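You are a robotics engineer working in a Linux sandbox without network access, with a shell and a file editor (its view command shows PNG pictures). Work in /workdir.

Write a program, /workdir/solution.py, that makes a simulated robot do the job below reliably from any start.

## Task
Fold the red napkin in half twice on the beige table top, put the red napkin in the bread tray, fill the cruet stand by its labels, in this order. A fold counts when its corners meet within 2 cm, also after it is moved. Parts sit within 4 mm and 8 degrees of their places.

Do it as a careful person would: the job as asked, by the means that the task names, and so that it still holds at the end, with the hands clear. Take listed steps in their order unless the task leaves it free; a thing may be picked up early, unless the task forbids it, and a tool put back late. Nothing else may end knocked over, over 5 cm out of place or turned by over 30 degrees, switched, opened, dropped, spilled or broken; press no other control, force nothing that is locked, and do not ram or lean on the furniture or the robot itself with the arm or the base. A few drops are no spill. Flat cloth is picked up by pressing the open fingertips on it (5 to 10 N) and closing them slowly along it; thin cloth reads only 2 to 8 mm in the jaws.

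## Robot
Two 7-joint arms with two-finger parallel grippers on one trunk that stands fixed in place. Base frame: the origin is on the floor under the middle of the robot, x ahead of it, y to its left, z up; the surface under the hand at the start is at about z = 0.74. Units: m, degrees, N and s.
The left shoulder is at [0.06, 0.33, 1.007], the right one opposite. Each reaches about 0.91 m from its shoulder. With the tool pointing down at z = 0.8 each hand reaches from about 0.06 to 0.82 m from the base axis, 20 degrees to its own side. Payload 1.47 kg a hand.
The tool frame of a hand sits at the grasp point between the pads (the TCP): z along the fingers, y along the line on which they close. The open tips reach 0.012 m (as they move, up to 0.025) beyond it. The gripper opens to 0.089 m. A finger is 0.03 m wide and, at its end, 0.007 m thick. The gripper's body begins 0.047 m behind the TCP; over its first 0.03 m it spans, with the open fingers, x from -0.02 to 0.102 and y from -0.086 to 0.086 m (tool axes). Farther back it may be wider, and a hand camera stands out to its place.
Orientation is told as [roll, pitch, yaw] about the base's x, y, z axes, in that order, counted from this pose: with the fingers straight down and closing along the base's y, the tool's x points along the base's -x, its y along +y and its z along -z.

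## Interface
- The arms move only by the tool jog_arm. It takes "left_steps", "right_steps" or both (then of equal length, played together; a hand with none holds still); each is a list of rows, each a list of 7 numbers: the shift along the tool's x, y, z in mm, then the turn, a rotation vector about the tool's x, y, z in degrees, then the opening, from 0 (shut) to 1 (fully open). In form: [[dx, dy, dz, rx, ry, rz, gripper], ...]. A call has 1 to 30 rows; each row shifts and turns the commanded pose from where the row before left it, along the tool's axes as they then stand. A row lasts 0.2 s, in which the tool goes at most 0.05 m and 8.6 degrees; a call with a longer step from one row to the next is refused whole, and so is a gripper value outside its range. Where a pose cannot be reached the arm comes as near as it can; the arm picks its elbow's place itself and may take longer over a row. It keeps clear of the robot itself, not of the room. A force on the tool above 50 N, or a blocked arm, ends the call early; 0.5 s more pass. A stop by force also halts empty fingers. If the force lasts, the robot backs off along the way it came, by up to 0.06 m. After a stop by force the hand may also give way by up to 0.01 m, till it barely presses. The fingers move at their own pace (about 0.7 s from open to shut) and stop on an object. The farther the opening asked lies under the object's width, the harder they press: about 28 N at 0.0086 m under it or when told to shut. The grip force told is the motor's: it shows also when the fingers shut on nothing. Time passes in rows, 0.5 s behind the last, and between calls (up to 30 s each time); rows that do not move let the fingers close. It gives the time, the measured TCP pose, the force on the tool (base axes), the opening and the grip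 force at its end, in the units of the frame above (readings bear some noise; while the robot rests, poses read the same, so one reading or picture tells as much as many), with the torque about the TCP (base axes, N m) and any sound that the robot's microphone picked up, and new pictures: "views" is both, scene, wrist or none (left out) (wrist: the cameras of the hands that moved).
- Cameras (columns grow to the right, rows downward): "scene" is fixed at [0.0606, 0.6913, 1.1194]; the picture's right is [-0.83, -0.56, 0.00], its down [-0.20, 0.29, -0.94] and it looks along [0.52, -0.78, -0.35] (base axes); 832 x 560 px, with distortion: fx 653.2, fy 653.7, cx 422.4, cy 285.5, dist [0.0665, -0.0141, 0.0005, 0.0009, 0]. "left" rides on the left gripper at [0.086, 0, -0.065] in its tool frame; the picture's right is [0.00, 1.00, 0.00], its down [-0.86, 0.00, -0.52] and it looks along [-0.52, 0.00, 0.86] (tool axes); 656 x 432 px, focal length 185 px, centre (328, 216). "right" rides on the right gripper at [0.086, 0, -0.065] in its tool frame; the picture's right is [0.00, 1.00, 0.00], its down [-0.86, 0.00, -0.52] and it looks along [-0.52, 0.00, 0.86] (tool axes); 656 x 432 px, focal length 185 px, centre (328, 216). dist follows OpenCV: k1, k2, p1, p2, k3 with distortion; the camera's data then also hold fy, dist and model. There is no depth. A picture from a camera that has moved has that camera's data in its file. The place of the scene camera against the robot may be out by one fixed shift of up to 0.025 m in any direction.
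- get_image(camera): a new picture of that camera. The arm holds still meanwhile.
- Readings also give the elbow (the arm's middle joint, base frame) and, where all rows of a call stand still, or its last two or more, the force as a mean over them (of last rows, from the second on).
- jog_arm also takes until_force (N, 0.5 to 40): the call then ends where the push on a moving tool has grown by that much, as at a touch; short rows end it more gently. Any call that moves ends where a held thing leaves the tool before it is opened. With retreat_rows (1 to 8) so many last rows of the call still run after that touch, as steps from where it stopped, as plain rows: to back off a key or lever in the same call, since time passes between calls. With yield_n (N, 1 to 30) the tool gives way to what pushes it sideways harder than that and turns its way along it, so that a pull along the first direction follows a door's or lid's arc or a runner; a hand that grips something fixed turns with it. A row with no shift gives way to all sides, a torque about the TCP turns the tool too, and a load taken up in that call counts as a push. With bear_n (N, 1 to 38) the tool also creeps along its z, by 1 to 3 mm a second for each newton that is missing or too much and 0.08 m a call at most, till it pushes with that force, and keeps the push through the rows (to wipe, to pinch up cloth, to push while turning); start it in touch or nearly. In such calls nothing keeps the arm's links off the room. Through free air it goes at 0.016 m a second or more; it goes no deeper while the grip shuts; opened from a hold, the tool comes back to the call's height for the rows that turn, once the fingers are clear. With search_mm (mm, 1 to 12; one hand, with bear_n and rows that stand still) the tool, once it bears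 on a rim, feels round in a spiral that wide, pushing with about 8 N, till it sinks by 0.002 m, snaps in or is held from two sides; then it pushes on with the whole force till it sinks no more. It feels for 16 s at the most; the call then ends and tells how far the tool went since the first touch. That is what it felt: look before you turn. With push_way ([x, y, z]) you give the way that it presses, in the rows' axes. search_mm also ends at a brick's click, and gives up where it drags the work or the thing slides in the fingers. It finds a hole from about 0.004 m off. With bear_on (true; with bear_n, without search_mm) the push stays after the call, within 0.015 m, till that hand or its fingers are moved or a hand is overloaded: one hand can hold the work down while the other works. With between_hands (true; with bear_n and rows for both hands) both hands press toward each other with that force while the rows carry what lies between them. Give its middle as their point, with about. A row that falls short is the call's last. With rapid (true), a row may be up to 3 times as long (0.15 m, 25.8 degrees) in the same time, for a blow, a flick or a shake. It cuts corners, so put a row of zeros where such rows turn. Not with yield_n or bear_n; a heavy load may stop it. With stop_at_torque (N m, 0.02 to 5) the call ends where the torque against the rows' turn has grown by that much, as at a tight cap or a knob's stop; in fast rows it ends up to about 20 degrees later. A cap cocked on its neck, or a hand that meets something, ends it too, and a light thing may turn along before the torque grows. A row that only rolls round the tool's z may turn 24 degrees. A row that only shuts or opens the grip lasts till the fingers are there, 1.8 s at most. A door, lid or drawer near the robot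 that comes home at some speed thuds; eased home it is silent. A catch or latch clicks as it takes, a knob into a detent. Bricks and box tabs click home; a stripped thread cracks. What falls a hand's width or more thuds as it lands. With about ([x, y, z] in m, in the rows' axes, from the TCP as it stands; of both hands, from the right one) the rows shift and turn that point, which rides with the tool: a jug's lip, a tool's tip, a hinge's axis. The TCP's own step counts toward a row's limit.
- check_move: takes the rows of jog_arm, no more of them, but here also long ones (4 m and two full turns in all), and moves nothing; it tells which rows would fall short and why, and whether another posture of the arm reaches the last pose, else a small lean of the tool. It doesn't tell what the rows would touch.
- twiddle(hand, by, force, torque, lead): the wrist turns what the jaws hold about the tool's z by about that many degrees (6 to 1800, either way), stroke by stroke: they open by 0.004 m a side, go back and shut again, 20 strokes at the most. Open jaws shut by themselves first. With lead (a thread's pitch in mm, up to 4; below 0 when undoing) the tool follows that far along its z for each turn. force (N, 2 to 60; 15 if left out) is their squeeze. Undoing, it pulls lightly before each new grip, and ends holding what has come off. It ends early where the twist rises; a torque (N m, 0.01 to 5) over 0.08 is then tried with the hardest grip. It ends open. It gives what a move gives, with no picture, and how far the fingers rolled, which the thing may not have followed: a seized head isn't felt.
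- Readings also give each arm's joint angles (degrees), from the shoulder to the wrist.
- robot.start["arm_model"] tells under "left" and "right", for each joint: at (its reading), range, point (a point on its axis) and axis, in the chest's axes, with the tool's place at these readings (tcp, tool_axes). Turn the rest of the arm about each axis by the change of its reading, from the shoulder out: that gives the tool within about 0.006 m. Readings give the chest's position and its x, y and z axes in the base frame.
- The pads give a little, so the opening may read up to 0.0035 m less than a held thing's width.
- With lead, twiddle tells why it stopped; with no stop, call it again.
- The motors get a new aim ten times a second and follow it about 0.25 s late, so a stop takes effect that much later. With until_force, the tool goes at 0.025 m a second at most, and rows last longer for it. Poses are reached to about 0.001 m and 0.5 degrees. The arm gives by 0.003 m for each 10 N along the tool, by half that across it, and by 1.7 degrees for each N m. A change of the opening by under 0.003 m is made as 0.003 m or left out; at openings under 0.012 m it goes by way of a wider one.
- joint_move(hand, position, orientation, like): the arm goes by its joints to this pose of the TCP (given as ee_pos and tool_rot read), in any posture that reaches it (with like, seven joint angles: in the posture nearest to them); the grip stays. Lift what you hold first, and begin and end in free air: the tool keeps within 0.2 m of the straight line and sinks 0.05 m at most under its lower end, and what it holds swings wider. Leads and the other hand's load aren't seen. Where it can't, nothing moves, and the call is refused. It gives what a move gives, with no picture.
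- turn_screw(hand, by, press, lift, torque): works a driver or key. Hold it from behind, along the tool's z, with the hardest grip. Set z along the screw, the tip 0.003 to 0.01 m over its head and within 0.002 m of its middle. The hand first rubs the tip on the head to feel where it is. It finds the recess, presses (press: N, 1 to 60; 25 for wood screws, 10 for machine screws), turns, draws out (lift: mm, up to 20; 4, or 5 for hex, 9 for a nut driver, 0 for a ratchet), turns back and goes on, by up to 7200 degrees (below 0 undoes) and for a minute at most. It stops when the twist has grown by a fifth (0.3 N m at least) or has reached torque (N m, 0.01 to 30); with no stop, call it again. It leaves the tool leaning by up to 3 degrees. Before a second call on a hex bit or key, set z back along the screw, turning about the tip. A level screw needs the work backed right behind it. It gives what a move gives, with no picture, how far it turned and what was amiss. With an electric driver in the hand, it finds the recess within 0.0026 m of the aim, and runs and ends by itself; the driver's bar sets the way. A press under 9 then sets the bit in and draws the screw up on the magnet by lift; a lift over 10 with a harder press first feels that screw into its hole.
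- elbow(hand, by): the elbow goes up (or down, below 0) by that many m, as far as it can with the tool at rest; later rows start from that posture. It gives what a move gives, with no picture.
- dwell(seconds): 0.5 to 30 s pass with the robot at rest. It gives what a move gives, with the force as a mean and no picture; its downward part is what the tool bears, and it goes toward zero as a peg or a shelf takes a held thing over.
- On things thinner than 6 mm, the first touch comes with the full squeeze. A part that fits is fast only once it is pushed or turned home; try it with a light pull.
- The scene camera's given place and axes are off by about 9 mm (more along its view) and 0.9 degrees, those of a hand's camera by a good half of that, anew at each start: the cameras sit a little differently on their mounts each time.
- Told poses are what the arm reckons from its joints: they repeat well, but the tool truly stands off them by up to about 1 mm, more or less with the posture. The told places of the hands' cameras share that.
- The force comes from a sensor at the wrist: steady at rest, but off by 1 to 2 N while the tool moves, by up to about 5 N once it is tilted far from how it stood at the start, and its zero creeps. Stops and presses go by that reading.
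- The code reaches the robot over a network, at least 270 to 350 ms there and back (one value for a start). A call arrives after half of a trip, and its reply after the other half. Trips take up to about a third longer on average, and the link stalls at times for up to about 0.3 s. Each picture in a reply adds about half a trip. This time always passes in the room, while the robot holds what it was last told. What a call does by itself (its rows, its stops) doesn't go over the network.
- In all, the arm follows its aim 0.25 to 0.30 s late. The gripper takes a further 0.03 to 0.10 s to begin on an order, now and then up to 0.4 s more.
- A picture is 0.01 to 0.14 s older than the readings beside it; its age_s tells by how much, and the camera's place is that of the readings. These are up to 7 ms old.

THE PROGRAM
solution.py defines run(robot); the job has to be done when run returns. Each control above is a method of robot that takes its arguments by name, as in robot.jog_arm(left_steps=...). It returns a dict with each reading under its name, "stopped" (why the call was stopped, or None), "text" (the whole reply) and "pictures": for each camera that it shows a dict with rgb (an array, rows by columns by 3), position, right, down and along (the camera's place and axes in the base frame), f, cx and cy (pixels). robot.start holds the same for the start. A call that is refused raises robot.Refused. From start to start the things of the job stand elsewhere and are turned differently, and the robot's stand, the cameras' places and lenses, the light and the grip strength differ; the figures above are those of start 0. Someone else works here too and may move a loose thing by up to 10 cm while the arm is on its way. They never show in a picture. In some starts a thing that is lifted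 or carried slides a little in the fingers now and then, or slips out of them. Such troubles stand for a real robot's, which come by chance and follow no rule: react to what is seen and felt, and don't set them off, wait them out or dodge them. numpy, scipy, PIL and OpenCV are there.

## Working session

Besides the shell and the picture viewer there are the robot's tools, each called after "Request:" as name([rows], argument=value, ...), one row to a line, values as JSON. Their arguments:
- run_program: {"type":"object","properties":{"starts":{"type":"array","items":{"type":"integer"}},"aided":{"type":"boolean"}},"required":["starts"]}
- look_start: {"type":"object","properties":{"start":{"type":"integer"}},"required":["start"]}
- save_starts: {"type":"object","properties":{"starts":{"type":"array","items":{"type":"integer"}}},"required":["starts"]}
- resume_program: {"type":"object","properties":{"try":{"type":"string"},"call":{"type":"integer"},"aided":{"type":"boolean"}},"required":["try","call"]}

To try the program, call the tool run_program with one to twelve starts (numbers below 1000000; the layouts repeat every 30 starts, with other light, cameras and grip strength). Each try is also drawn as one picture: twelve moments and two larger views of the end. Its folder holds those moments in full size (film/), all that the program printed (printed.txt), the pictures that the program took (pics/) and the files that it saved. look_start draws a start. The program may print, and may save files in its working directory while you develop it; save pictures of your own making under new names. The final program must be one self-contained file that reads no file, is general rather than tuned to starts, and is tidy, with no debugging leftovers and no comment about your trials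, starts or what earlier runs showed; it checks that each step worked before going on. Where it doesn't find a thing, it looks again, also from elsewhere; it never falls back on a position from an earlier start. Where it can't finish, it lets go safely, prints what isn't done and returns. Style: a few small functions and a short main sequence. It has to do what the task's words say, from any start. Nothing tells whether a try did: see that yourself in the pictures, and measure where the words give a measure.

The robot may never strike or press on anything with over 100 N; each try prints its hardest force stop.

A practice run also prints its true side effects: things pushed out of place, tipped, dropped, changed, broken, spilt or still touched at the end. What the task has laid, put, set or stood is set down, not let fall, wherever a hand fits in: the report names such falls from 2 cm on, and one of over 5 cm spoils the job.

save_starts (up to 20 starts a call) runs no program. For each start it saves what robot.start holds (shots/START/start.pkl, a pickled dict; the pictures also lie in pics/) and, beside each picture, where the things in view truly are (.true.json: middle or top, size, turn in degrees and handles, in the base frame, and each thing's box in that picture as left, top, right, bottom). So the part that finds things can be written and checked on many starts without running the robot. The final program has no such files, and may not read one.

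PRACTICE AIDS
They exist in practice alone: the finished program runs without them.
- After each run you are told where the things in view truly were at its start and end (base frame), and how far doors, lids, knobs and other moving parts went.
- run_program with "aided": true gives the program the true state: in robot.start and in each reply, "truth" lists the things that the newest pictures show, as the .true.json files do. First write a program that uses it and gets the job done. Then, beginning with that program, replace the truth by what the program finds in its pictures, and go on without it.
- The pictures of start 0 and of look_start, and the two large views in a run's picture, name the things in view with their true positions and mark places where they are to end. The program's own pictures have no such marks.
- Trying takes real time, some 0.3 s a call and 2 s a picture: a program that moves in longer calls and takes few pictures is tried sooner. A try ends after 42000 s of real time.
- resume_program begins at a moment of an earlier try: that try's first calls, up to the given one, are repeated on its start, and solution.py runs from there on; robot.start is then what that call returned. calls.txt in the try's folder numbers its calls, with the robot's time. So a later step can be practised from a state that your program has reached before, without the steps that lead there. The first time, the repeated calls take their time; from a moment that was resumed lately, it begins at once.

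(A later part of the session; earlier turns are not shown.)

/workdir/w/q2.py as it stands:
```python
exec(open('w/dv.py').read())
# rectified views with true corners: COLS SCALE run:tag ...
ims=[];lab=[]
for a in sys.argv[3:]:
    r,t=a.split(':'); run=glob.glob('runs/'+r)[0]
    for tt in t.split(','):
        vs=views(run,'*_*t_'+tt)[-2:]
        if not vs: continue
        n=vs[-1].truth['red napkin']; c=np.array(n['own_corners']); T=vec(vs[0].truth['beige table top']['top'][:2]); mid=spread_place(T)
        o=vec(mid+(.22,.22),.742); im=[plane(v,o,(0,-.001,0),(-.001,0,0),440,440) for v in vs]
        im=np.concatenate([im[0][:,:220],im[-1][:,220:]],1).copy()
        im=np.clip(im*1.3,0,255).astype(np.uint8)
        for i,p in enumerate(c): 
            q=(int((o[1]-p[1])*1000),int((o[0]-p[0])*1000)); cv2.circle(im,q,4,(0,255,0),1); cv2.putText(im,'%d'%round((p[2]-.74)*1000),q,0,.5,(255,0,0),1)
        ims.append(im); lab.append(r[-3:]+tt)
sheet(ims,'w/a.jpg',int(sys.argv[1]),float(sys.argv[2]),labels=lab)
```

Request:
run_program(starts=[662,669,683,687,673,680,665,682,661,664,666,668], aided=true)

```text
start 662: the program ran to its end; ended at 562 s after 265 calls; force stops 0; side effects: none; picture: runs/031_start662/film.png
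truly, at the start (base frame, m): red napkin middle [0.492, 0.121, 0.761], its own corners [[0.439, 0.245, 0.741], [0.483, 0.132, 0.742], [0.54, 0.003, 0.741], [0.455, 0.18, 0.783]], 23% lying open; beige table top top [0.61, 0.05, 0.74], turned -90.0 degrees; set basket top [0.396, -0.092, 0.744], turned -92.0 degrees; salt cellar middle [0.608, -0.255, 0.771], turned -102.0 degrees; pepper pot middle [0.609, -0.092, 0.771], turned -144.0 degrees; oil cruet middle [0.678, -0.17, 0.787], turned 132.0 degrees; vinegar cruet middle [0.733, -0.106, 0.787], turned -111.0 degrees; herb shaker middle [0.697, 0.284, 0.771], turned 16.0 degrees; bread tray middle [0.396, -0.092, 0.757], turned -92.0 degrees; cruet stand middle [0.662, 0.08, 0.752], turned -90.0 degrees; drinks fridge door middle [0.38, -0.637, 0.956], turned to 0.0 degrees (shut 0.0, open 112.0)
truly, at the end (base frame, m): red napkin middle [0.492, 0.121, 0.761], its own corners [[0.439, 0.245, 0.741], [0.483, 0.132, 0.742], [0.54, 0.003, 0.741], [0.455, 0.18, 0.783]], 23% lying open; beige table top top [0.61, 0.05, 0.74], turned -90.0 degrees; set basket top [0.396, -0.092, 0.744], turned -92.0 degrees; salt cellar middle [0.672, 0.181, 0.776], turned -101.0 degrees; pepper pot middle [0.671, 0.128, 0.776], turned -140.0 degrees; oil cruet middle [0.671, 0.079, 0.792], turned 73.0 degrees; vinegar cruet middle [0.67, 0.032, 0.792], turned -24.0 degrees; herb shaker middle [0.672, -0.022, 0.776], turned 20.0 degrees; cruet stand middle [0.663, 0.08, 0.752], turned -90.0 degrees; bread tray middle [0.396, -0.092, 0.757], turned -92.0 degrees; cruet set leaflet middle [0.869, 0.05, 0.873], turned -90.0 degrees
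truly, parts that move: drinks fridge door turns from 0 (shut) to 112 (open) degrees: 0 at the start, 0 to 0 on the way, 0 at the end; dough mixer speed dial turns from 0 (shut) to 120 (open) degrees: 0 at the start, 0 to 0 on the way, 0 at the end; dough mixer guard turns from 0 (shut) to 80 (open) degrees: 0 at the start, 0 to 0 on the way, 0 at the end

start 669: the program ran to its end; ended at 601 s after 288 calls; force stops 0; side effects: none; picture: runs/031_start669/film.png
truly, at the start (base frame, m): red napkin middle [0.481, 0.068, 0.76], its own corners [[0.401, 0.16, 0.753], [0.453, 0.075, 0.741], [0.574, -0.003, 0.743], [0.442, 0.101, 0.789]], 21% lying open; beige table top top [0.66, 0.0, 0.74], turned -90.0 degrees; set basket top [0.436, -0.203, 0.744], turned -87.0 degrees; salt cellar middle [0.684, -0.165, 0.771], turned 43.0 degrees; pepper pot middle [0.742, -0.275, 0.771], turned 165.0 degrees; oil cruet middle [0.642, -0.258, 0.787], turned 5.0 degrees; vinegar cruet middle [0.538, -0.034, 0.787], turned 97.0 degrees; herb shaker middle [0.62, 0.191, 0.771], turned -53.0 degrees; bread tray middle [0.436, -0.203, 0.757], turned -87.0 degrees; cruet stand middle [0.712, 0.03, 0.752], turned -90.0 degrees
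truly, at the end (base frame, m): red napkin middle [0.386, 0.204, 0.75], its own corners [[0.421, 0.055, 0.757], [0.317, 0.305, 0.748], [0.443, 0.371, 0.744], [0.434, 0.212, 0.741]], 24% lying open; beige table top top [0.66, 0.0, 0.74], turned -90.0 degrees; set basket top [0.436, -0.203, 0.744], turned -87.0 degrees; salt cellar middle [0.721, 0.13, 0.776], turned 48.0 degrees; pepper pot middle [0.72, 0.082, 0.776], turned -92.0 degrees; oil cruet middle [0.723, 0.032, 0.792], turned 78.0 degrees; vinegar cruet middle [0.722, -0.018, 0.792], turned 167.0 degrees; herb shaker middle [0.723, -0.068, 0.776], turned -57.0 degrees; cruet stand middle [0.713, 0.031, 0.752], turned -90.0 degrees; bread tray middle [0.436, -0.203, 0.757], turned -87.0 degrees; cruet set leaflet middle [0.918, 0.017, 0.873], turned -88.0 degrees
truly, parts that move: dough mixer speed dial turns from 0 (shut) to 120 (open) degrees: 0 at the start, 0 to 0 on the way, 0 at the end; dough mixer guard turns from 0 (shut) to 80 (open) degrees: 0 at the start, 0 to 0 on the way, 0 at the end; drinks fridge door turns from 0 (shut) to 112 (open) degrees: 0 at the start, 0 to 0 on the way, 0 at the end

start 683: the program ran to its end; ended at 639 s after 281 calls; force stops 0; side effects: none; picture: runs/031_start683/film.png
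truly, at the start (base frame, m): red napkin middle [0.487, 0.107, 0.759], its own corners [[0.403, 0.202, 0.749], [0.47, 0.114, 0.741], [0.575, 0.026, 0.741], [0.432, 0.12, 0.773]], 20% lying open; beige table top top [0.61, 0.0, 0.74], turned -90.0 degrees; set basket top [0.385, -0.184, 0.744], turned -90.0 degrees; salt cellar middle [0.611, -0.196, 0.771], turned -23.0 degrees; pepper pot middle [0.607, -0.281, 0.771], turned -108.0 degrees; oil cruet middle [0.692, -0.156, 0.787], turned 88.0 degrees; vinegar cruet middle [0.549, -0.012, 0.787], turned 83.0 degrees; herb shaker middle [0.689, 0.223, 0.771], turned -105.0 degrees; bread tray middle [0.385, -0.184, 0.757], turned -90.0 degrees
truly, at the end (base frame, m): red napkin middle [0.447, 0.135, 0.742], its own corners [[0.57, 0.056, 0.741], [0.284, -0.032, 0.745], [0.288, 0.295, 0.744], [0.615, 0.294, 0.741]], 91% lying open; beige table top top [0.61, 0.0, 0.74], turned -90.0 degrees; set basket top [0.385, -0.184, 0.744], turned -90.0 degrees; salt cellar middle [0.672, 0.13, 0.776], turned -25.0 degrees; pepper pot middle [0.672, 0.082, 0.776], turned -145.0 degrees; oil cruet middle [0.669, 0.032, 0.792], turned 88.0 degrees; vinegar cruet middle [0.669, -0.02, 0.792], turned 92.0 degrees; herb shaker middle [0.672, -0.07, 0.776], turned -99.0 degrees; bread tray middle [0.385, -0.184, 0.757], turned -90.0 degrees; cruet stand middle [0.662, 0.03, 0.752], turned -90.0 degrees; cruet set leaflet middle [0.859, 0.033, 0.873], turned -93.0 degrees
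truly, parts that move: dough mixer speed dial turns from 0 (shut) to 120 (open) degrees: 0 at the start, 0 to 0 on the way, 0 at the end; dough mixer guard turns from 0 (shut) to 80 (open) degrees: 0 at the start, 0 to 0 on the way, 0 at the end; dough mixer hook turns from 0 (shut) to 180 (open) degrees: 0 at the start, 0 to 0 on the way, 0 at the end

start 687: the program ran to its end; ended at 605 s after 292 calls; force stops 0; side effects: none; picture: runs/031_start687/film.png
truly, at the start (base frame, m): red napkin middle [0.548, 0.085, 0.761], its own corners [[0.456, 0.148, 0.758], [0.531, 0.089, 0.741], [0.62, 0.005, 0.775], [0.514, 0.137, 0.784]], 18% lying open; beige table top top [0.66, 0.0, 0.74], turned -90.0 degrees; set basket top [0.432, -0.209, 0.744], turned -88.0 degrees; salt cellar middle [0.622, 0.029, 0.771], turned -15.0 degrees; pepper pot middle [0.665, -0.294, 0.771], turned 102.0 degrees; oil cruet middle [0.606, -0.231, 0.787], turned -31.0 degrees; vinegar cruet middle [0.751, -0.134, 0.787], turned 64.0 degrees; herb shaker middle [0.582, 0.237, 0.771], turned -155.0 degrees; bread tray middle [0.432, -0.209, 0.757], turned -88.0 degrees; cruet stand middle [0.712, 0.03, 0.752], turned -90.0 degrees
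truly, at the end (base frame, m): red napkin middle [0.537, 0.112, 0.748], its own corners [[0.609, 0.093, 0.741], [0.39, 0.055, 0.74], [0.626, 0.004, 0.741], [0.629, 0.286, 0.757]], 39% lying open; beige table top top [0.66, 0.0, 0.74], turned -90.0 degrees; set basket top [0.432, -0.209, 0.744], turned -88.0 degrees; salt cellar middle [0.722, 0.131, 0.776], turned -20.0 degrees; pepper pot middle [0.722, 0.081, 0.776], turned 108.0 degrees; oil cruet middle [0.72, 0.033, 0.792], turned -24.0 degrees; vinegar cruet middle [0.72, -0.018, 0.792], turned 180.0 degrees; herb shaker middle [0.721, -0.069, 0.776], turned -149.0 degrees; cruet stand middle [0.713, 0.031, 0.752], turned -90.0 degrees; bread tray middle [0.432, -0.209, 0.757], turned -88.0 degrees; cruet set leaflet middle [0.919, 0.0, 0.873], turned -90.0 degrees
truly, parts that move: dough mixer speed dial turns from 0 (shut) to 120 (open) degrees: 0 at the start, 0 to 0 on the way, 0 at the end; dough mixer guard turns from 0 (shut) to 80 (open) degrees: 0 at the start, 0 to 0 on the way, 0 at the end

start 673: the program ran to its end; ended at 506 s after 216 calls; force stops 0; side effects: none; picture: runs/031_start673/film.png
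truly, at the start (base frame, m): red napkin middle [0.446, 0.169, 0.759], its own corners [[0.352, 0.255, 0.749], [0.43, 0.173, 0.741], [0.53, 0.142, 0.741], [0.408, 0.207, 0.782]], 22% lying open; beige table top top [0.56, 0.0, 0.74], turned -90.0 degrees; set basket top [0.417, -0.212, 0.744], turned -89.0 degrees; salt cellar middle [0.507, -0.036, 0.771], turned 113.0 degrees; pepper pot middle [0.663, -0.13, 0.771], turned -96.0 degrees; oil cruet middle [0.604, -0.282, 0.787], turned -145.0 degrees; vinegar cruet middle [0.602, -0.163, 0.787], turned -114.0 degrees; herb shaker middle [0.531, 0.279, 0.771], turned 79.0 degrees; bread tray middle [0.417, -0.212, 0.757], turned -89.0 degrees; cruet stand middle [0.612, 0.03, 0.752], turned -90.0 degrees
truly, at the end (base frame, m): red napkin middle [0.334, 0.228, 0.746], its own corners [[0.279, 0.061, 0.746], [0.481, 0.282, 0.749], [0.476, 0.264, 0.743], [0.266, 0.071, 0.743]], 33% lying open; beige table top top [0.56, 0.0, 0.74], turned -90.0 degrees; set basket top [0.417, -0.212, 0.744], turned -89.0 degrees; salt cellar middle [0.245, -0.102, 0.771], turned 115.0 degrees; pepper pot middle [0.663, -0.13, 0.771], turned -96.0 degrees; oil cruet middle [0.604, -0.282, 0.787], turned -145.0 degrees; vinegar cruet middle [0.602, -0.163, 0.787], turned -114.0 degrees; herb shaker middle [0.625, 0.279, 0.771], turned 81.0 degrees; cruet stand middle [0.612, 0.03, 0.752], turned -90.0 degrees; bread tray middle [0.417, -0.212, 0.757], turned -89.0 degrees
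truly, parts that move: dough mixer speed dial turns from 0 (shut) to 120 (open) degrees: 0 at the start, 0 to 0 on the way, 0 at the end; dough mixer guard turns from 0 (shut) to 80 (open) degrees: 0 at the start, 0 to 0 on the way, 0 at the end

start 680: the program ran to its end; ended at 492 s after 200 calls; force stops 0; side effects: none; picture: runs/031_start680/film.png
truly, at the start (base frame, m): red napkin middle [0.382, 0.122, 0.76], its own corners [[0.28, 0.202, 0.746], [0.355, 0.133, 0.742], [0.439, 0.124, 0.749], [0.336, 0.166, 0.778]], 22% lying open; beige table top top [0.56, 0.0, 0.74], turned -90.0 degrees; set basket top [0.336, -0.172, 0.744], turned -97.0 degrees; salt cellar middle [0.628, -0.177, 0.771], turned 67.0 degrees; pepper pot middle [0.514, -0.22, 0.771], turned 123.0 degrees; oil cruet middle [0.6, -0.289, 0.787], turned -129.0 degrees; vinegar cruet middle [0.521, -0.023, 0.787], turned 168.0 degrees; herb shaker middle [0.663, 0.29, 0.771], turned -171.0 degrees; bread tray middle [0.336, -0.172, 0.757], turned -97.0 degrees; cruet stand middle [0.612, 0.03, 0.752], turned -90.0 degrees
truly, at the end (base frame, m): red napkin middle [0.345, 0.156, 0.746], its own corners [[0.339, 0.093, 0.755], [0.411, 0.089, 0.743], [0.551, 0.199, 0.741], [0.329, 0.28, 0.754]], 52% lying open; beige table top top [0.56, 0.0, 0.74], turned -90.0 degrees; set basket top [0.336, -0.172, 0.744], turned -97.0 degrees; salt cellar middle [0.628, -0.177, 0.771], turned 67.0 degrees; pepper pot middle [0.514, -0.22, 0.771], turned 123.0 degrees; oil cruet middle [0.6, -0.289, 0.787], turned -129.0 degrees; vinegar cruet middle [0.523, -0.3, 0.787], turned -178.0 degrees; herb shaker middle [0.663, 0.29, 0.771], turned -171.0 degrees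; cruet stand middle [0.612, 0.03, 0.752], turned -90.0 degrees; bread tray middle [0.336, -0.172, 0.757], turned -97.0 degrees
truly, parts that move: dough mixer speed dial turns from 0 (shut) to 120 (open) degrees: 0 at the start, 0 to 0 on the way, 0 at the end; drinks fridge door turns from 0 (shut) to 112 (open) degrees: 0 at the start, 0 to 0 on the way, 0 at the end; dough mixer guard turns from 0 (shut) to 80 (open) degrees: 0 at the start, 0 to 0 on the way, 0 at the end

start 665: the program ran to its end; ended at 386 s after 154 calls; force stops 0; side effects: none; picture: runs/031_start665/film.png
truly, at the start (base frame, m): red napkin middle [0.54, 0.045, 0.756], its own corners [[0.464, 0.149, 0.741], [0.516, 0.055, 0.741], [0.602, -0.012, 0.741], [0.682, 0.09, 0.741]], 29% lying open; beige table top top [0.71, -0.05, 0.74], turned -90.0 degrees; set basket top [0.521, -0.199, 0.744], turned -87.0 degrees; salt cellar middle [0.645, -0.359, 0.771], turned 109.0 degrees; pepper pot middle [0.685, -0.263, 0.771], turned 114.0 degrees; oil cruet middle [0.757, -0.271, 0.787], turned 80.0 degrees; vinegar cruet middle [0.722, -0.188, 0.787], turned 12.0 degrees; herb shaker middle [0.666, -0.044, 0.771], turned 174.0 degrees; bread tray middle [0.521, -0.199, 0.757], turned -87.0 degrees; drinks fridge door middle [0.48, -0.737, 0.956], turned to 0.0 degrees (shut 0.0, open 112.0)
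truly, at the end (base frame, m): red napkin middle [0.487, 0.126, 0.746], its own corners [[0.524, 0.248, 0.741], [0.389, 0.281, 0.742], [0.36, 0.0, 0.741], [0.611, -0.032, 0.751]], 61% lying open; beige table top top [0.71, -0.05, 0.74], turned -90.0 degrees; set basket top [0.521, -0.199, 0.744], turned -87.0 degrees; salt cellar middle [0.645, -0.359, 0.771], turned 109.0 degrees; pepper pot middle [0.685, -0.263, 0.771], turned 114.0 degrees; oil cruet middle [0.757, -0.271, 0.787], turned 80.0 degrees; vinegar cruet middle [0.722, -0.188, 0.787], turned 12.0 degrees; herb shaker middle [0.771, 0.171, 0.771], turned 178.0 degrees; bread tray middle [0.521, -0.199, 0.757], turned -87.0 degrees; cruet stand middle [0.762, -0.02, 0.752], turned -90.0 degrees
truly, parts that move: drinks fridge door turns from 0 (shut) to 112 (open) degrees: 0 at the start, 0 to 0 on the way, 0 at the end; dough mixer speed dial turns from 0 (shut) to 120 (open) degrees: 0 at the start, 0 to 0 on the way, 0 at the end; dough mixer guard turns from 0 (shut) to 80 (open) degrees: 0 at the start, 0 to 0 on the way, 0 at the end

start 682: the program ran to its end; ended at 546 s after 233 calls; force stops 0; side effects: none; picture: runs/031_start682/film.png
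truly, at the start (base frame, m): red napkin middle [0.588, 0.274, 0.758], its own corners [[0.492, 0.372, 0.741], [0.566, 0.281, 0.741], [0.71, 0.228, 0.741], [0.573, 0.349, 0.769]], 23% lying open; beige table top top [0.71, 0.1, 0.74], turned -90.0 degrees; set basket top [0.466, -0.026, 0.744], turned -90.0 degrees; salt cellar middle [0.715, -0.153, 0.771], turned 103.0 degrees; pepper pot middle [0.644, 0.084, 0.771], turned 11.0 degrees; oil cruet middle [0.641, -0.101, 0.787], turned -133.0 degrees; vinegar cruet middle [0.67, -0.024, 0.787], turned 44.0 degrees; herb shaker middle [0.684, 0.36, 0.771], turned 111.0 degrees; bread tray middle [0.466, -0.026, 0.757], turned -90.0 degrees; drinks fridge door middle [0.48, -0.587, 0.956], turned to 0.0 degrees (shut 0.0, open 112.0)
truly, at the end (base frame, m): red napkin middle [0.505, 0.245, 0.743], its own corners [[0.641, 0.135, 0.744], [0.659, 0.39, 0.741], [0.356, 0.407, 0.755], [0.345, 0.084, 0.741]], 89% lying open; beige table top top [0.71, 0.1, 0.74], turned -90.0 degrees; set basket top [0.464, -0.039, 0.744], turned -86.0 degrees; salt cellar middle [0.715, -0.153, 0.771], turned 103.0 degrees; pepper pot middle [0.653, -0.009, 0.771], turned 19.0 degrees; oil cruet middle [0.641, -0.101, 0.787], turned -133.0 degrees; vinegar cruet middle [0.713, -0.068, 0.787], turned 28.0 degrees; herb shaker middle [0.774, 0.351, 0.771], turned 109.0 degrees; bread tray middle [0.464, -0.039, 0.757], turned -86.0 degrees; cruet stand middle [0.762, 0.13, 0.752], turned -90.0 degrees
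truly, parts that move: drinks fridge door turns from 0 (shut) to 112 (open) degrees: 0 at the start, 0 to 0 on the way, 0 at the end; dough mixer speed dial turns from 0 (shut) to 120 (open) degrees: 0 at the start, 0 to 0 on the way, 0 at the end; dough mixer guard turns from 0 (shut) to 80 (open) degrees: 0 at the start, 0 to 0 on the way, 0 at the end

start 661: the program ran to its end; ended at 478 s after 207 calls; force stops 0; side effects: none; picture: runs/031_start661/film.png
truly, at the start (base frame, m): red napkin middle [0.507, 0.167, 0.759], its own corners [[0.457, 0.264, 0.741], [0.476, 0.171, 0.741], [0.603, 0.084, 0.741], [0.451, 0.238, 0.762]], 22% lying open; beige table top top [0.66, 0.0, 0.74], turned -90.0 degrees; set basket top [0.439, -0.19, 0.744], turned -84.0 degrees; salt cellar middle [0.614, 0.001, 0.771], turned -131.0 degrees; pepper pot middle [0.605, -0.167, 0.771], turned 161.0 degrees; oil cruet middle [0.733, -0.163, 0.787], turned 67.0 degrees; vinegar cruet middle [0.625, -0.089, 0.787], turned 116.0 degrees; herb shaker middle [0.751, 0.2, 0.771], turned -86.0 degrees; bread tray middle [0.439, -0.19, 0.757], turned -84.0 degrees
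truly, at the end (base frame, m): red napkin middle [0.476, 0.164, 0.742], its own corners [[0.322, 0.334, 0.741], [0.322, 0.003, 0.747], [0.599, -0.009, 0.744], [0.593, 0.322, 0.744]], 88% lying open; beige table top top [0.66, 0.0, 0.74], turned -90.0 degrees; set basket top [0.439, -0.19, 0.744], turned -84.0 degrees; salt cellar middle [0.625, -0.102, 0.771], turned -125.0 degrees; pepper pot middle [0.605, -0.167, 0.771], turned 161.0 degrees; oil cruet middle [0.733, -0.163, 0.787], turned 67.0 degrees; vinegar cruet middle [0.666, -0.223, 0.787], turned 103.0 degrees; herb shaker middle [0.751, 0.2, 0.771], turned -86.0 degrees; cruet stand middle [0.712, 0.03, 0.752], turned -90.0 degrees; bread tray middle [0.439, -0.19, 0.757], turned -84.0 degrees
truly, parts that move: dough mixer speed dial turns from 0 (shut) to 120 (open) degrees: 0 at the start, 0 to 0 on the way, 0 at the end; dough mixer guard turns from 0 (shut) to 80 (open) degrees: 0 at the start, 0 to 0 on the way, 0 at the end; dough mixer hook turns from 0 (shut) to 180 (open) degrees: 0 at the start, 0 to 0 on the way, 0 at the end

start 664: the program ran to its end; ended at 453 s after 191 calls; force stops 0; side effects: none; picture: runs/031_start664/film.png
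truly, at the start (base frame, m): red napkin middle [0.54, 0.117, 0.76], its own corners [[0.482, 0.213, 0.741], [0.521, 0.121, 0.742], [0.597, 0.065, 0.741], [0.531, 0.183, 0.772]], 20% lying open; beige table top top [0.66, 0.0, 0.74], turned -90.0 degrees; set basket top [0.418, -0.205, 0.744], turned -88.0 degrees; salt cellar middle [0.676, -0.221, 0.771], turned 168.0 degrees; pepper pot middle [0.788, -0.119, 0.771], turned 105.0 degrees; oil cruet middle [0.673, -0.284, 0.787], turned -171.0 degrees; vinegar cruet middle [0.64, -0.142, 0.787], turned 119.0 degrees; herb shaker middle [0.62, 0.285, 0.771], turned -38.0 degrees; bread tray middle [0.418, -0.205, 0.757], turned -88.0 degrees; cruet stand middle [0.712, 0.03, 0.752], turned -90.0 degrees
truly, at the end (base frame, m): red napkin middle [0.489, 0.159, 0.745], its own corners [[0.57, 0.306, 0.741], [0.385, 0.331, 0.759], [0.382, 0.016, 0.768], [0.6, -0.025, 0.741]], 72% lying open; beige table top top [0.66, 0.0, 0.74], turned -90.0 degrees; set basket top [0.418, -0.205, 0.744], turned -88.0 degrees; salt cellar middle [0.676, -0.221, 0.771], turned 168.0 degrees; pepper pot middle [0.788, -0.119, 0.771], turned 105.0 degrees; oil cruet middle [0.673, -0.284, 0.787], turned -171.0 degrees; vinegar cruet middle [0.64, -0.142, 0.787], turned 119.0 degrees; herb shaker middle [0.725, 0.281, 0.771], turned -38.0 degrees; cruet stand middle [0.712, 0.03, 0.752], turned -90.0 degrees; bread tray middle [0.418, -0.205, 0.757], turned -88.0 degrees
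truly, parts that move: dough mixer speed dial turns from 0 (shut) to 120 (open) degrees: 0 at the start, 0 to 0 on the way, 0 at the end; dough mixer guard turns from 0 (shut) to 80 (open) degrees: 0 at the start, 0 to 0 on the way, 0 at the end

start 666: the program ran to its end; ended at 572 s after 238 calls; force stops 0; side effects: none; picture: runs/031_start666/film.png
truly, at the start (base frame, m): red napkin middle [0.479, 0.078, 0.759], its own corners [[0.4, 0.183, 0.744], [0.448, 0.089, 0.741], [0.546, 0.035, 0.741], [0.468, 0.093, 0.758]], 23% lying open; beige table top top [0.66, -0.05, 0.74], turned -90.0 degrees; set basket top [0.439, -0.228, 0.744], turned -81.0 degrees; salt cellar middle [0.621, -0.322, 0.771], turned -64.0 degrees; pepper pot middle [0.681, -0.228, 0.771], turned 64.0 degrees; oil cruet middle [0.74, -0.189, 0.787], turned -88.0 degrees; vinegar cruet middle [0.628, -0.058, 0.787], turned -117.0 degrees; herb shaker middle [0.546, 0.234, 0.771], turned -31.0 degrees; bread tray middle [0.439, -0.228, 0.757], turned -81.0 degrees; cruet stand middle [0.712, -0.02, 0.752], turned -90.0 degrees
truly, at the end (base frame, m): red napkin middle [0.468, 0.094, 0.742], its own corners [[0.309, 0.262, 0.741], [0.595, 0.235, 0.74], [0.576, -0.073, 0.741], [0.348, -0.035, 0.741]], 87% lying open; beige table top top [0.66, -0.05, 0.74], turned -90.0 degrees; set basket top [0.439, -0.228, 0.744], turned -81.0 degrees; salt cellar middle [0.621, -0.322, 0.771], turned -64.0 degrees; pepper pot middle [0.681, -0.228, 0.771], turned 64.0 degrees; oil cruet middle [0.74, -0.189, 0.787], turned -88.0 degrees; vinegar cruet middle [0.701, -0.309, 0.787], turned -126.0 degrees; herb shaker middle [0.723, 0.231, 0.771], turned -29.0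 degrees; cruet stand middle [0.712, -0.02, 0.752], turned -90.0 degrees; bread tray middle [0.439, -0.228, 0.757], turned -81.0 degrees
truly, parts that move: dough mixer speed dial turns from 0 (shut) to 120 (open) degrees: 0 at the start, 0 to 0 on the way, 0 at the end; dough mixer guard turns from 0 (shut) to 80 (open) degrees: 0 at the start, 0 to 0 on the way, 0 at the end

start 668: the program ran to its end; ended at 455 s after 200 calls; force stops 0; side effects: none; picture: runs/031_start668/film.png
truly, at the start (base frame, m): red napkin middle [0.452, 0.065, 0.76], its own corners [[0.389, 0.176, 0.745], [0.433, 0.081, 0.74], [0.526, 0.013, 0.741], [0.428, 0.127, 0.794]], 22% lying open; beige table top top [0.66, -0.05, 0.74], turned -90.0 degrees; set basket top [0.44, -0.25, 0.744], turned -90.0 degrees; salt cellar middle [0.601, -0.137, 0.771], turned -137.0 degrees; pepper pot middle [0.712, -0.348, 0.771], turned 23.0 degrees; oil cruet middle [0.783, -0.368, 0.787], turned -87.0 degrees; vinegar cruet middle [0.735, -0.198, 0.787], turned 29.0 degrees; herb shaker middle [0.675, 0.195, 0.771], turned 3.0 degrees; bread tray middle [0.44, -0.25, 0.757], turned -90.0 degrees; cruet stand middle [0.712, -0.02, 0.752], turned -90.0 degrees; drinks fridge door middle [0.43, -0.737, 0.956], turned to 0.0 degrees (shut 0.0, open 112.0)
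truly, at the end (base frame, m): red napkin middle [0.407, 0.118, 0.747], its own corners [[0.418, -0.036, 0.759], [0.563, 0.027, 0.752], [0.413, 0.17, 0.753], [0.366, 0.198, 0.741]], 48% lying open; beige table top top [0.66, -0.05, 0.74], turned -90.0 degrees; set basket top [0.44, -0.25, 0.744], turned -90.0 degrees; salt cellar middle [0.601, -0.137, 0.771], turned -137.0 degrees; pepper pot middle [0.712, -0.348, 0.771], turned 23.0 degrees; oil cruet middle [0.783, -0.368, 0.787], turned -87.0 degrees; vinegar cruet middle [0.735, -0.198, 0.787], turned 29.0 degrees; herb shaker middle [0.725, 0.191, 0.771], turned 4.0 degrees; cruet stand middle [0.712, -0.02, 0.752], turned -90.0 degrees; bread tray middle [0.44, -0.25, 0.757], turned -90.0 degrees
truly, parts that move: drinks fridge door turns from 0 (shut) to 112 (open) degrees: 0 at the start, 0 to 0 on the way, 0 at the end; dough mixer speed dial turns from 0 (shut) to 120 (open) degrees: 0 at the start, 0 to 0 on the way, 0 at the end; dough mixer guard turns from 0 (shut) to 80 (open) degrees: 0 at the start, 0 to 0 on the way, 0 at the end
```

```bash
cd /workdir; python3 w/sum.py '031*' 1 | sed 's/ #[0-9]*//g' | cut -c1-1500
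```

```text
031_start661 VAR 0 0.04  |R0 a0.204 T w31 w19  |R1 a0.367 H w19 w28  |R2 a0.657 H w19 w19  |R3 a1.021 [324 330 d457/468] H w25 w19 lineup[39 39] lineup[38 38] laid[29 37]  |RF1 a0.52 [8 47] w28 w31 mid[15 47] hang<7 33 53> lay<8 12 46>  |RF2 a0.251 <9 13 47> overA<9 13 47> overB<9 13 47> VAR 1 0.04  |R0 a0.251 <9 13 47> T STOP:n row 1 (right hand): the held thing left the tool; the commanded pose w19 w0  |R1 a0.254 <9 14 43> T w19 w25 STOP:n row 2 (right hand): the held thing left the tool; the commanded pose  |R2 a0.279 T w25 w15  |R3 a0.741 H w19 w28  |R4 a0.969 [273 327 d420/456]  |R4s a0.974 [271 332 d414/472] H w19 w19  |R5 a0.968 [307 333 d444/459] H w25 w19  |R6 a0.933 [271 331 d419/441] <run_path>.Failed: wall cap
031_start662 REFUSED joint_move it found no way there; nothing moved REFUSED joint_move it found no way there; nothing moved REFUSED joint_move it found no way there; nothing moved REFUSED joint_move it found no way there; nothing moved REFUSED joint_move it found no way there; nothing moved REFUSED joint_move it found no way there; nothing moved SHORT [('right', array([  0.533,  -0.037,   1.046, -90.798,  -0.39 ,   REFUSED joint_move it found no way there; nothing moved REFUSED joint_move it found no way there; nothing moved REFUSED joint_move it found no way there; nothing moved SHORT [('right', array([  0.533,  -0.036,   1.046, -90.797,  -0.389,   <run_path>.Failed: the right arm finds no way SHORT [('left', array([ 0.544,  0.067,  0.984, 90.886, -0.664, -2.311] STOP:n row 27 (right hand): the arm was blocked (forearm on something outsi STOP:n row 26 (right hand): the arm was blocked (forearm on something outsi STOP:n row 26 (right hand): the arm was blocked (forearm on something outsi STOP:n row 27 (right hand): the arm was blocked (forearm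 on something outsi STOP:n row 27 (right hand): the arm was blocked (forearm on something outsi
031_start664 VAR 1 0.04  |R0 a0.183 T w15 w25  |R1 a0.499 H w20 w20  |R2 a0.842 H w20 w20  |R3 a0.984 [302 330 d452/454] H w27 w20 lineup[37 41] lineup[36 37] laid[33 37] unironed[10 38]  |RF1 a0.51 [9 18] w32 w32 mid[9 32] hang<16 19 51> lay<10 26 53>  |RF2 a0.261 <10 26 53> overA<10 26 53> overB<10 26 53> VAR 0 0.05  |R0 a0.261 <10 26 53> T w20 w25  |R1 a0.302 T w32 w20  |R2 a0.21 T w32 w27  |R3 a0.156 T w15 w25  |R4 a0.467 T w20 w25 SHORT [('left', array([ 0.486,  0.364,  1.   , 88.999, -0.116, -0.898]  |R5 a0.777 <run_path>.Failed: wall cap
031_start665 VAR 0 0.05  |R0 a0.286 T w23 w20  |R1 a0.122 T w29 w4  |R2 a0.161 T w29 w29  |R3 a0.183 T w23 w52 hang[16 20]  |R4 a0.209 [23 26] T w23 w68  |R5 a0.154 [16 34] T w23 w72  |R6 a0.15 [15 68] T w23 w65 hang[14 67]  |R7 a0.227 H w29 w23  |R8 a0.397 H w23 w92  |R9 a0.489 T w16 w23  |R10 a0.637 <run_path>.Failed: wall cap
031_start666 VAR 0 0.05  |R0 a0.216 T w21 w23  |R1 a0.548 H w23 w84  |R2 a0.987 [316 325 d437/466]  |R2s a0.993 [313 332 d437/476] H w21 w21 lineup[31 65] lineup[31 58] laid[28 55]  |RF1 a0.521 [9 40] w101 w27 mid[6 38] hang<18 32 72> lay<47 47 108>  |RF2 a0.298 <47 47 108> overA<47 47 108> overB<47 47 108> VAR 1 0.05  |R0 a0.298 <47 47 108> T w13 w17  |R1 a0.695 H w21 w23  |R2 a0.904  |R2s a0.946 [262 311 d351/455] H w21 w63  |R3 a0.965 [266 311 d339/471]  |R3s a0.964 [265 311 d343/470] H w21 w21  |R4 a0.865 [251 307 d343/448]  |R4s a0.897 [264 302 d358/452] H w23 w23  |R5 a0.855  |R5s a0.903 <run_path>.Failed: wall cap
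031_start668 VAR 1 0.05  |R0 a0.209 T w27 w27  |R1 a0.382 H w20 w27  |R2 a0.936  |R2s a0.964 H w20 w20  |R3 a1.025 [323 330 d457/468] H w20 w20 lineup[43 53] lineup[40 49] laid[40 45] unironed[8 24]  |RF1 a0.519 [5 22] w27 w27 mid[4 23] hang<3 22 38> lay<11 11 26>  |RF2 a0.264 <11 12 26> overA<11 12 26> overB<11 12 26> slid<12 12 26> w39 w889 taken<10 13 26> hang<5 17 25> laid<4 14 27> trayA<4 14 27> tray<4 14 27> w27 w889 VAR 0 0.04  |R0 a0.192 T w16 w39  |R1 a0.199 T w23 w47  |R2 a0.216 T w20 w23  |R3 a0.508 <run_path>.Failed: wall cap
031_start669 VAR 1 0.04  |R0 a0.321 T w20 w888  |R1 a0.28 T w16 w20  |R2 a0.797 H w20 w20  |R3 a1.019 [320 328 d447/472] H w20 w20 lineup[31 56] lineup[28 48] laid[27 42] unironed[8 21]  |RF1 a0.531 [5 20] w28 w20 mid[5 19] hang<8 21 30> lay<7 9 25>  |RF2 a0.269 <8 9 25> overA<8 9 25> overB<8 9 25> slid<7 8 24> w20 w888 taken<7 8 22> hang<9 20 47> laid<14 20 56> trayA<14 20 57> tray<14 20 57> w20 w888 VAR 0 0.05  |R0 a0.231 T w36 w24  |R1 a0.235 <run_path>.Failed: wall cap
031_start673 VAR 0 0.04  |R0 a0.198 T w37 w82  |R1 a0.386 T w17 w20  |R2 a0.629 T w31 w31  |R3 a0.431 H w24 w20  |R4 a0.727 H w20 w20  |R5 a0.9 [270 330 d433/441]  |R5s a0.933 [287 330 d431/458] H w20 w24  |R6 a0.917 [271 331 d435/443]  |R6s a0.926 [272 333 d441/441] H w20 w24  |R7 a1.008 [298 335 d436/467]  |R7s a1.027 [325 333 d466/467] H w24 w24 lineup[34 43] lineup[35 44] laid[28 39]  |RF1 a0.527 [9 17] w27 w24 mid[9 15] hang<12 16 57> lay<11 13 36>  |RF2 a0.274 <10 14 36> overA<10 14 36> overB<10 14 36> VAR 1 0.04  |R0 a0.274 <10 14 36> T w24 w20 hang[15 21]  |R1 a0.334 [17 20] <run_path>.Failed: wall cap
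031_start680 VAR 1 0.04  |R0 a0.21 T w21 w21  |R1 a0.476 H w23 w21  |R2 a0.926  |R2s a0.979 [306 329 d449/460] H w23 w21  |R3 a0.952 [299 331 d450/456]  |R3s a0.966 [313 328 d453/460] H w23 w21 lineup[41 45] lineup[37 42] laid[34 41] unironed[13 24]  |RF1 a0.524 [11 23] w21 w23 mid[16 21] hang<21 33 61> lay<12 18 29>  |RF2 a0.259 <11 18 29> overA<11 18 29> overB<11 18 29> VAR 0 0.05  |R0 a0.259 <11 18 29> T w21 w32  |R1 a0.219 T w16 w60  |R2 a0.206 T w21 w883  |R3 a0.212 <7 61 120> T w23 w23  |R4 a0.545 <run_path>.Failed: wall cap
031_start682 VAR 1 0.05  |R0 a0.21 T w24 w0  |R1 a0.21 T w32 w95  |R2 a0.431 H w20 w24  |R3 a0.956  |R3s a0.971 H w20 w20  |R4 a1.034 [321 333 d453/471] H w20 w20 lineup[32 49] lineup[31 46] laid[29 40] unironed[9 17]  |RF1 a0.523 [5 13] w100 w20 mid[2 18] hang<19 42 95> lay<7 65 74>  |RF2 a0.287 <7 65 74> overA<7 65 74> overB<7 65 74> VAR 0 0.04  |R0 a0.287 <7 65 74> T w95 w887  |R1 a0.228 <26 31 62> T w20 w20  |R2 a0.667 T w24 w20  |R3 a0.672 H w27 w36  |R4 a0.646 H w20 w24 SHORT [('left', array([ 0.645,  0.387,  0.832, 90.1  , -0.001,  0.3  ]  |R5 a0.95 [256 323 d394/438] <run_path>.Failed: wall cap
031_start683 VAR 0 0.05  |R0 a0.188 T w19 w16  |R1 a0.363 T w16 w26  |R2 a0.678 H w32 w29  |R3 a0.827 H w19 w19  |R4 a1.035 [326 336 d465/474] H w26 w19 lineup[32 48] lineup[30 42] laid[26 39]  |RF1 a0.526 [7 21] w29 w70 mid[11 21] hang<12 40 98> lay<9 42 75>  |RF2 a0.288 <10 40 75> overA<10 40 75> overB<10 40 75> VAR 1 0.05  |R0 a0.288 <10 40 75> T w102 w19  |R1 a0.649 H w19 w77  |R2 a0.94  |R2s a0.957 <run_path>.Failed: wall cap <run_path>.Failed: out of sight or reach: pepper
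031_start687 VAR 1 0.05  |R0 a0.175 T w68 w16  |R1 a0.481 H w20 w29  |R2 a1.005 [314 326 d439/466] H w20 w20 lineup[38 46] lineup[38 38] laid[33 36] unironed[15 16]  |RF1 a0.523 [14 14] w29 w23 mid[12 17] hang<5 21 31> lay<2 11 30>  |RF2 a0.268 <3 10 29> overA<3 10 29> overB<3 10 29> VAR 0 0.04  |R0 a0.269 <3 10 29> T w16 w20  |R1 a0.639 T w16 w13  |R2 a0.407 H w32 w76  |R3 a0.4 <run_path>.Failed: wall cap
```

```bash
cd /workdir; python3 w/g1.py '031*' | cut -c1-110 | grep -v -E 'over[AB]|trayA' | awk '/^031/{n=0} {n++; if(n<13) print}'; grep -h -E "taut|overhang|targets" runs/031*/log.txt | cut -c1-120
```

```text
031_start661
   -: near[ -8 -47 ] far[-6 -5 ]
   pinched: near[ -9 -49 ] far[-14 -1 ]
   mid: near[ -9 -46 ] far[-15 -1 ]
   hang(53): fT[ 26 -11 21 ] nB[-3 -6 2 ] nT[-12 -37 -6 ]
   lay(46): fT[-16 0 0 ] nB[-6 -6 -1 ] nT[-11 -44 5 ]
   -(47): fT[-16 0 0 ] nB[-5 -7 -1 ] nT[-11 -45 5 ]
   -(43): fT[-21 10 0 ] nB[-7 5 2 ] nT[-17 -33 0 ]
   hang(186): fT[ 45 60 123 ] nB[ -2 49 -25 ] nT[136 94 85 ]
   -(171): fT[-70 88 4 ] nB[  2 15 -16 ] nT[ -6 165 -43 ]
   hang: near[-23 21 ] far[13 66 ]
   -: near[-147 77 ] far[-136 129 ]
031_start664
   -: near[-0 -9 ] far[ 0 18 ]
   pinched: near[ 1 -9 ] far[ 2 25 ]
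   mid: near[ 2 -9 ] far[ 2 32 ]
   hang(51): fT[-10 30 -8 ] nB[-28 37 -12 ] nT[-38 34 1 ]
   lay(53): fT[ 1 38 1 ] nB[ 1 43 -7 ] nT[-25 46 -7 ]
   -(53): fT[ 1 38 1 ] nB[ 1 43 -7 ] nT[-25 46 -7 ]
   hang: near[-85 -38 ] far[10 24 ]
   -: near[ -36 -114 ] far[-4 8 ]
   hang: near[-63 -96 ] far[3 8 ]
   -: near[-139 -62 ] far[-4 14 ]
   hang: near[-38 93 ] far[-7 8 ]
031_start666
   -: near[ 10 -38 ] far[ 3 -8 ]
   pinched: near[ 13 -36 ] far[ 1 -6 ]
   mid: near[ 13 -36 ] far[ 2 -6 ]
   hang(72): fT[20 59 31 ] nB[-17 5 0 ] nT[-14 17 29 ]
   lay(108): fT[-30 69 0 ] nB[-26 -39 0 ] nT[-52 28 0 ]
   -(108): fT[-29 69 0 ] nB[-26 -39 0 ] nT[-52 28 0 ]
   hang: near[ 87 140 ] far[76 72 ]
   -: near[ 99 153 ] far[-68 168 ]
   hang: near[-6 -3 ] far[-56 59 ]
   -: near[-206 72 ] far[-243 100 ]
   -: near[-254 93 ] far[-242 99 ]
031_start668
   -: near[ 5 22 ] far[-1 -3 ]
   pinched: near[ 7 23 ] far[-1 -3 ]
   mid: near[ 6 22 ] far[-1 -3 ]
   hang(38): fT[ 3 -1 1 ] nB[-22 -9 -4 ] nT[-1 22 2 ]
   lay(26): fT[10 -6 2 ] nB[-12 -20 0 ] nT[-10 6 0 ]
   -(26): fT[10 -6 2 ] nB[-13 -20 0 ] nT[-11 6 0 ]
   slid(26): fT[9 7 2 ] nB[ 15 -18 0 ] nT[-9 -7 0 ]
   taken(26): fT[8 5 3 ] nB[ 13 -19 0 ] nT[-10 -8 0 ]
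   hang(25): fT[4 3 0 ] nB[ 14 -17 0 ] nT[-11 -13 0 ]
   laid(27): fT[4 1 2 ] nB[ 13 -16 -1 ] nT[-12 -7 -1 ]
   tray(27): fT[4 1 2 ] nB[ 13 -16 -1 ] nT[-12 -7 -1 ]
031_start669
   -: near[ -4 -19 ] far[ 1 -4 ]
   pinched: near[ -3 -19 ] far[ 2 -4 ]
   mid: near[ -1 -19 ] far[ 2 -4 ]
   hang(30): fT[-1 -8 2 ] nB[-22 13 3 ] nT[-28 -7 7 ]
   lay(25): fT[ 1 -6 4 ] nB[-6 6 0 ] nT[-23 -6 0 ]
   -(25): fT[ 1 -7 4 ] nB[-7 6 0 ] nT[-24 -6 0 ]
   slid(24): fT[ 6 -1 4 ] nB[-7 -4 0 ] nT[ -0 -24 0 ]
   taken(22): fT[ 7 -1 4 ] nB[-6 -3 0 ] nT[  0 -22 0 ]
   hang(47): fT[-27 -38 5 ] nB[-9 -2 0 ] nT[ -5 -22 0 ]
   laid(56): fT[-40 -40 1 ] nB[-14 -1 -1 ] nT[-10 -21 -1 ]
   tray(57): fT[-41 -40 0 ] nB[-14 -1 -1 ] nT[-10 -21 -1 ]
031_start673
   -: near[  9 -13 ] far[ 0 -9 ]
   pinched: near[  7 -12 ] far[ 1 -9 ]
   mid: near[  6 -13 ] far[ 2 -9 ]
   hang(57): fT[-11 -11 -3 ] nB[-37 27 -33 ] nT[-34 16 -30 ]
   lay(36): fT[  2 -11 1 ] nB[ 8 18 -2 ] nT[22 18 -3 ]
   -(36): fT[  1 -10 0 ] nB[ 8 19 -3 ] nT[22 18 -4 ]
   hang: near[21 -1 ] far[12 -6 ]
   -: near[12 14 ] far[  8 -15 ]
031_start680
   -: near[-2 10 ] far[-10 21 ]
   pinched: near[-6 13 ] far[-5 21 ]
   mid: near[-5 15 ] far[-4 20 ]
   hang(61): fT[ 9 18 7 ] nB[-14 15 -27 ] nT[-38 38 -25 ]
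   lay(29): fT[-1 20 3 ] nB[22 18 3 ] nT[ 7 29 0 ]
   -(29): fT[ 0 20 3 ] nB[22 18 3 ] nT[ 7 27 0 ]
   hang: near[118 176 ] far[5 4 ]
   -: near[275 79 ] far[-22 2 ]
   hang: near[153 278 ] far[-10 -11 ]
   -: near[175 255 ] far[-23 -6 ]
   hang(193): fT[-1 10 0 ] nB[140 -60 59 ] nT[121 -48 138 ]
031_start682
   -: near[-1 13 ] far[ 3 -3 ]
   pinched: near[ 5 16 ] far[ 0 -2 ]
   mid: near[ 2 17 ] far[-1 -1 ]
   hang(95): fT[19 55 27 ] nB[ 4 51 16 ] nT[-39 -16 3 ]
   lay(74): fT[-36 64 0 ] nB[-36 57 0 ] nT[-65 -3 0 ]
   -(74): fT[-35 65 0 ] nB[-37 58 0 ] nT[-65 -0 0 ]
   hang: near[-157 39 ] far[ 129 -145 ]
   -(62): fT[-45 -39 16 ] nB[-48 13 0 ] nT[-42 -18 1 ]
   hang: near[ -2 159 ] far[ -65 -241 ]
   -: near[151 178 ] far[ -18 -274 ]
   hang: near[ 85 270 ] far[ -63 -283 ]
031_start683
   -: near[  6 -20 ] far[ 6 -3 ]
   pinched: near[  6 -20 ] far[11 1 ]
   mid: near[  6 -20 ] far[11 1 ]
   hang(98): fT[-51 70 -43 ] nB[-31 20 -16 ] nT[-61 64 -43 ]
   lay(75): fT[48 58 -1 ] nB[-6 7 0 ] nT[ 0 48 -1 ]
   -(75): fT[47 58 -1 ] nB[-6 8 -1 ] nT[-1 48 -1 ]
   hang: near[ 76 150 ] far[ 73 192 ]
   -: near[198 92 ] far[ 94 225 ]
   hang: near[71 53 ] far[ 7 -2 ]
   -: near[297 -70 ] far[ 284 -166 ]
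   -: near[292 -66 ] far[ 283 -164 ]
031_start687
   -: near[  3 -14 ] far[  8 -11 ]
   pinched: near[15 -9 ] far[ 7 -8 ]
   mid: near[15 -9 ] far[ 7 -9 ]
   hang(31): fT[ 4 -1 2 ] nB[ -9 9 -16 ] nT[-27 1 4 ]
   lay(30): fT[ 1 -1 1 ] nB[ 4 10 -3 ] nT[-25 7 -4 ]
   -(29): fT[ 1 -3 2 ] nB[ 5 9 -3 ] nT[-24 6 -3 ]
   hang: near[128 191 ] far[93 86 ]
   -: near[  9 278 ] far[  3 136 ]
   hang: near[ 75 199 ] far[ 46 110 ]
   -: near[-77 271 ] far[103 99 ]
   hang: near[ 55 247 ] far[24 42 ]
  taut 0.2919 0.3063 0.315
targets [[0.593, 0.32], [0.292, 0.175]] span 0.334 [-0.002 -0.006]
  overhang -0.0015 -0.0005 [0.456 0.209] 25.75
  overhang 0.002 0.0005 [0.457 0.208] 25.57
  taut 0.2845 0.2901 0.315
targets [[0.605, 0.303], [0.305, 0.183]] span 0.323 [-0.025 -0.007]
  overhang 0.002 -0.003 [0.466 0.203] 21.79
  overhang 0.001 0.0005 [0.467 0.203] 22.68
  taut 0.2872 0.2986 0.315
targets [[0.57, 0.259], [0.275, 0.135]] span 0.321 [-0.006  0.006]
  overhang -0.0035 0.01 [0.434 0.157] 22.81
  overhang -0.003 0.006 [0.433 0.16 ] 20.39
  taut 0.2975 0.3045 0.315
targets [[0.578, 0.258], [0.284, 0.126]] span 0.323 [-0.009 -0.004]
  overhang -0.0015 0.005 [0.444 0.153] 24.19
  overhang -0.001 0.001 [0.443 0.155] 23.03
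  taut 0.2895 0.3071 0.315
targets [[0.574, 0.312], [0.279, 0.174]] span 0.326 [-0.004 -0.005]
  overhang -0.003 0.014 [0.44  0.204] 25.02
  overhang -0.003 0.008 [0.437 0.209] 21.98
  taut 0.2998 0.3055 0.315
targets [[0.555, 0.173], [0.269, 0.04]] span 0.316 [0.002 0.001]
  overhang -0.0015 -0.0035 [0.391 0.142] 24.89
  overhang 0.0005 0.001 [0.39  0.145] 24.53
  taut 0.285 0.2871 0.315
targets [[0.551, 0.186], [0.25, 0.039]] span 0.334 [-0.01  -0.003]
  overhang -0.002 -0.0005 [0.378 0.147] 26.07
  overhang -0.0005 0.001 [0.378 0.148] 26.34
  taut 0.2946 0.3052 0.315
targets [[0.625, 0.4], [0.333, 0.273]] span 0.318 [-0.007  0.001]
  overhang -0.003 0.006 [0.491 0.297] 23.68
  overhang -0.0015 0.0045 [0.491 0.299] 22.07
  taut 0.3002 0.3103 0.315
targets [[0.599, 0.184], [0.298, 0.036]] span 0.335 [-0.011 -0.004]
  overhang -0.002 0.0075 [0.426 0.145] 26.27
  overhang -0.001 0.005 [0.428 0.142] 27.98
  taut 0.2844 0.2983 0.315
targets [[0.584, 0.313], [0.286, 0.189]] span 0.323 [-0.009  0.005]
  overhang -0.0015 0.007 [0.447 0.211] 22.55
  overhang 0.0 0.0015 [0.446 0.214] 21.03
```

```bash
cd /workdir; python3 w/q2.py 5 0.75 '031*661:lookF1,lookF2' '031*664:lookF1,lookF2' '031*666:lookF1,lookF2' '031*668:lookF1,lookF2' '031*669:lookF1,lookF2' '031*673:lookF1,lookF2' '031*680:lookF1,lookF2' '031*682:lookF1,lookF2' '031*683:lookF1,lookF2' '031*687:lookF1,lookF2'
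```

```text
(no output)
```

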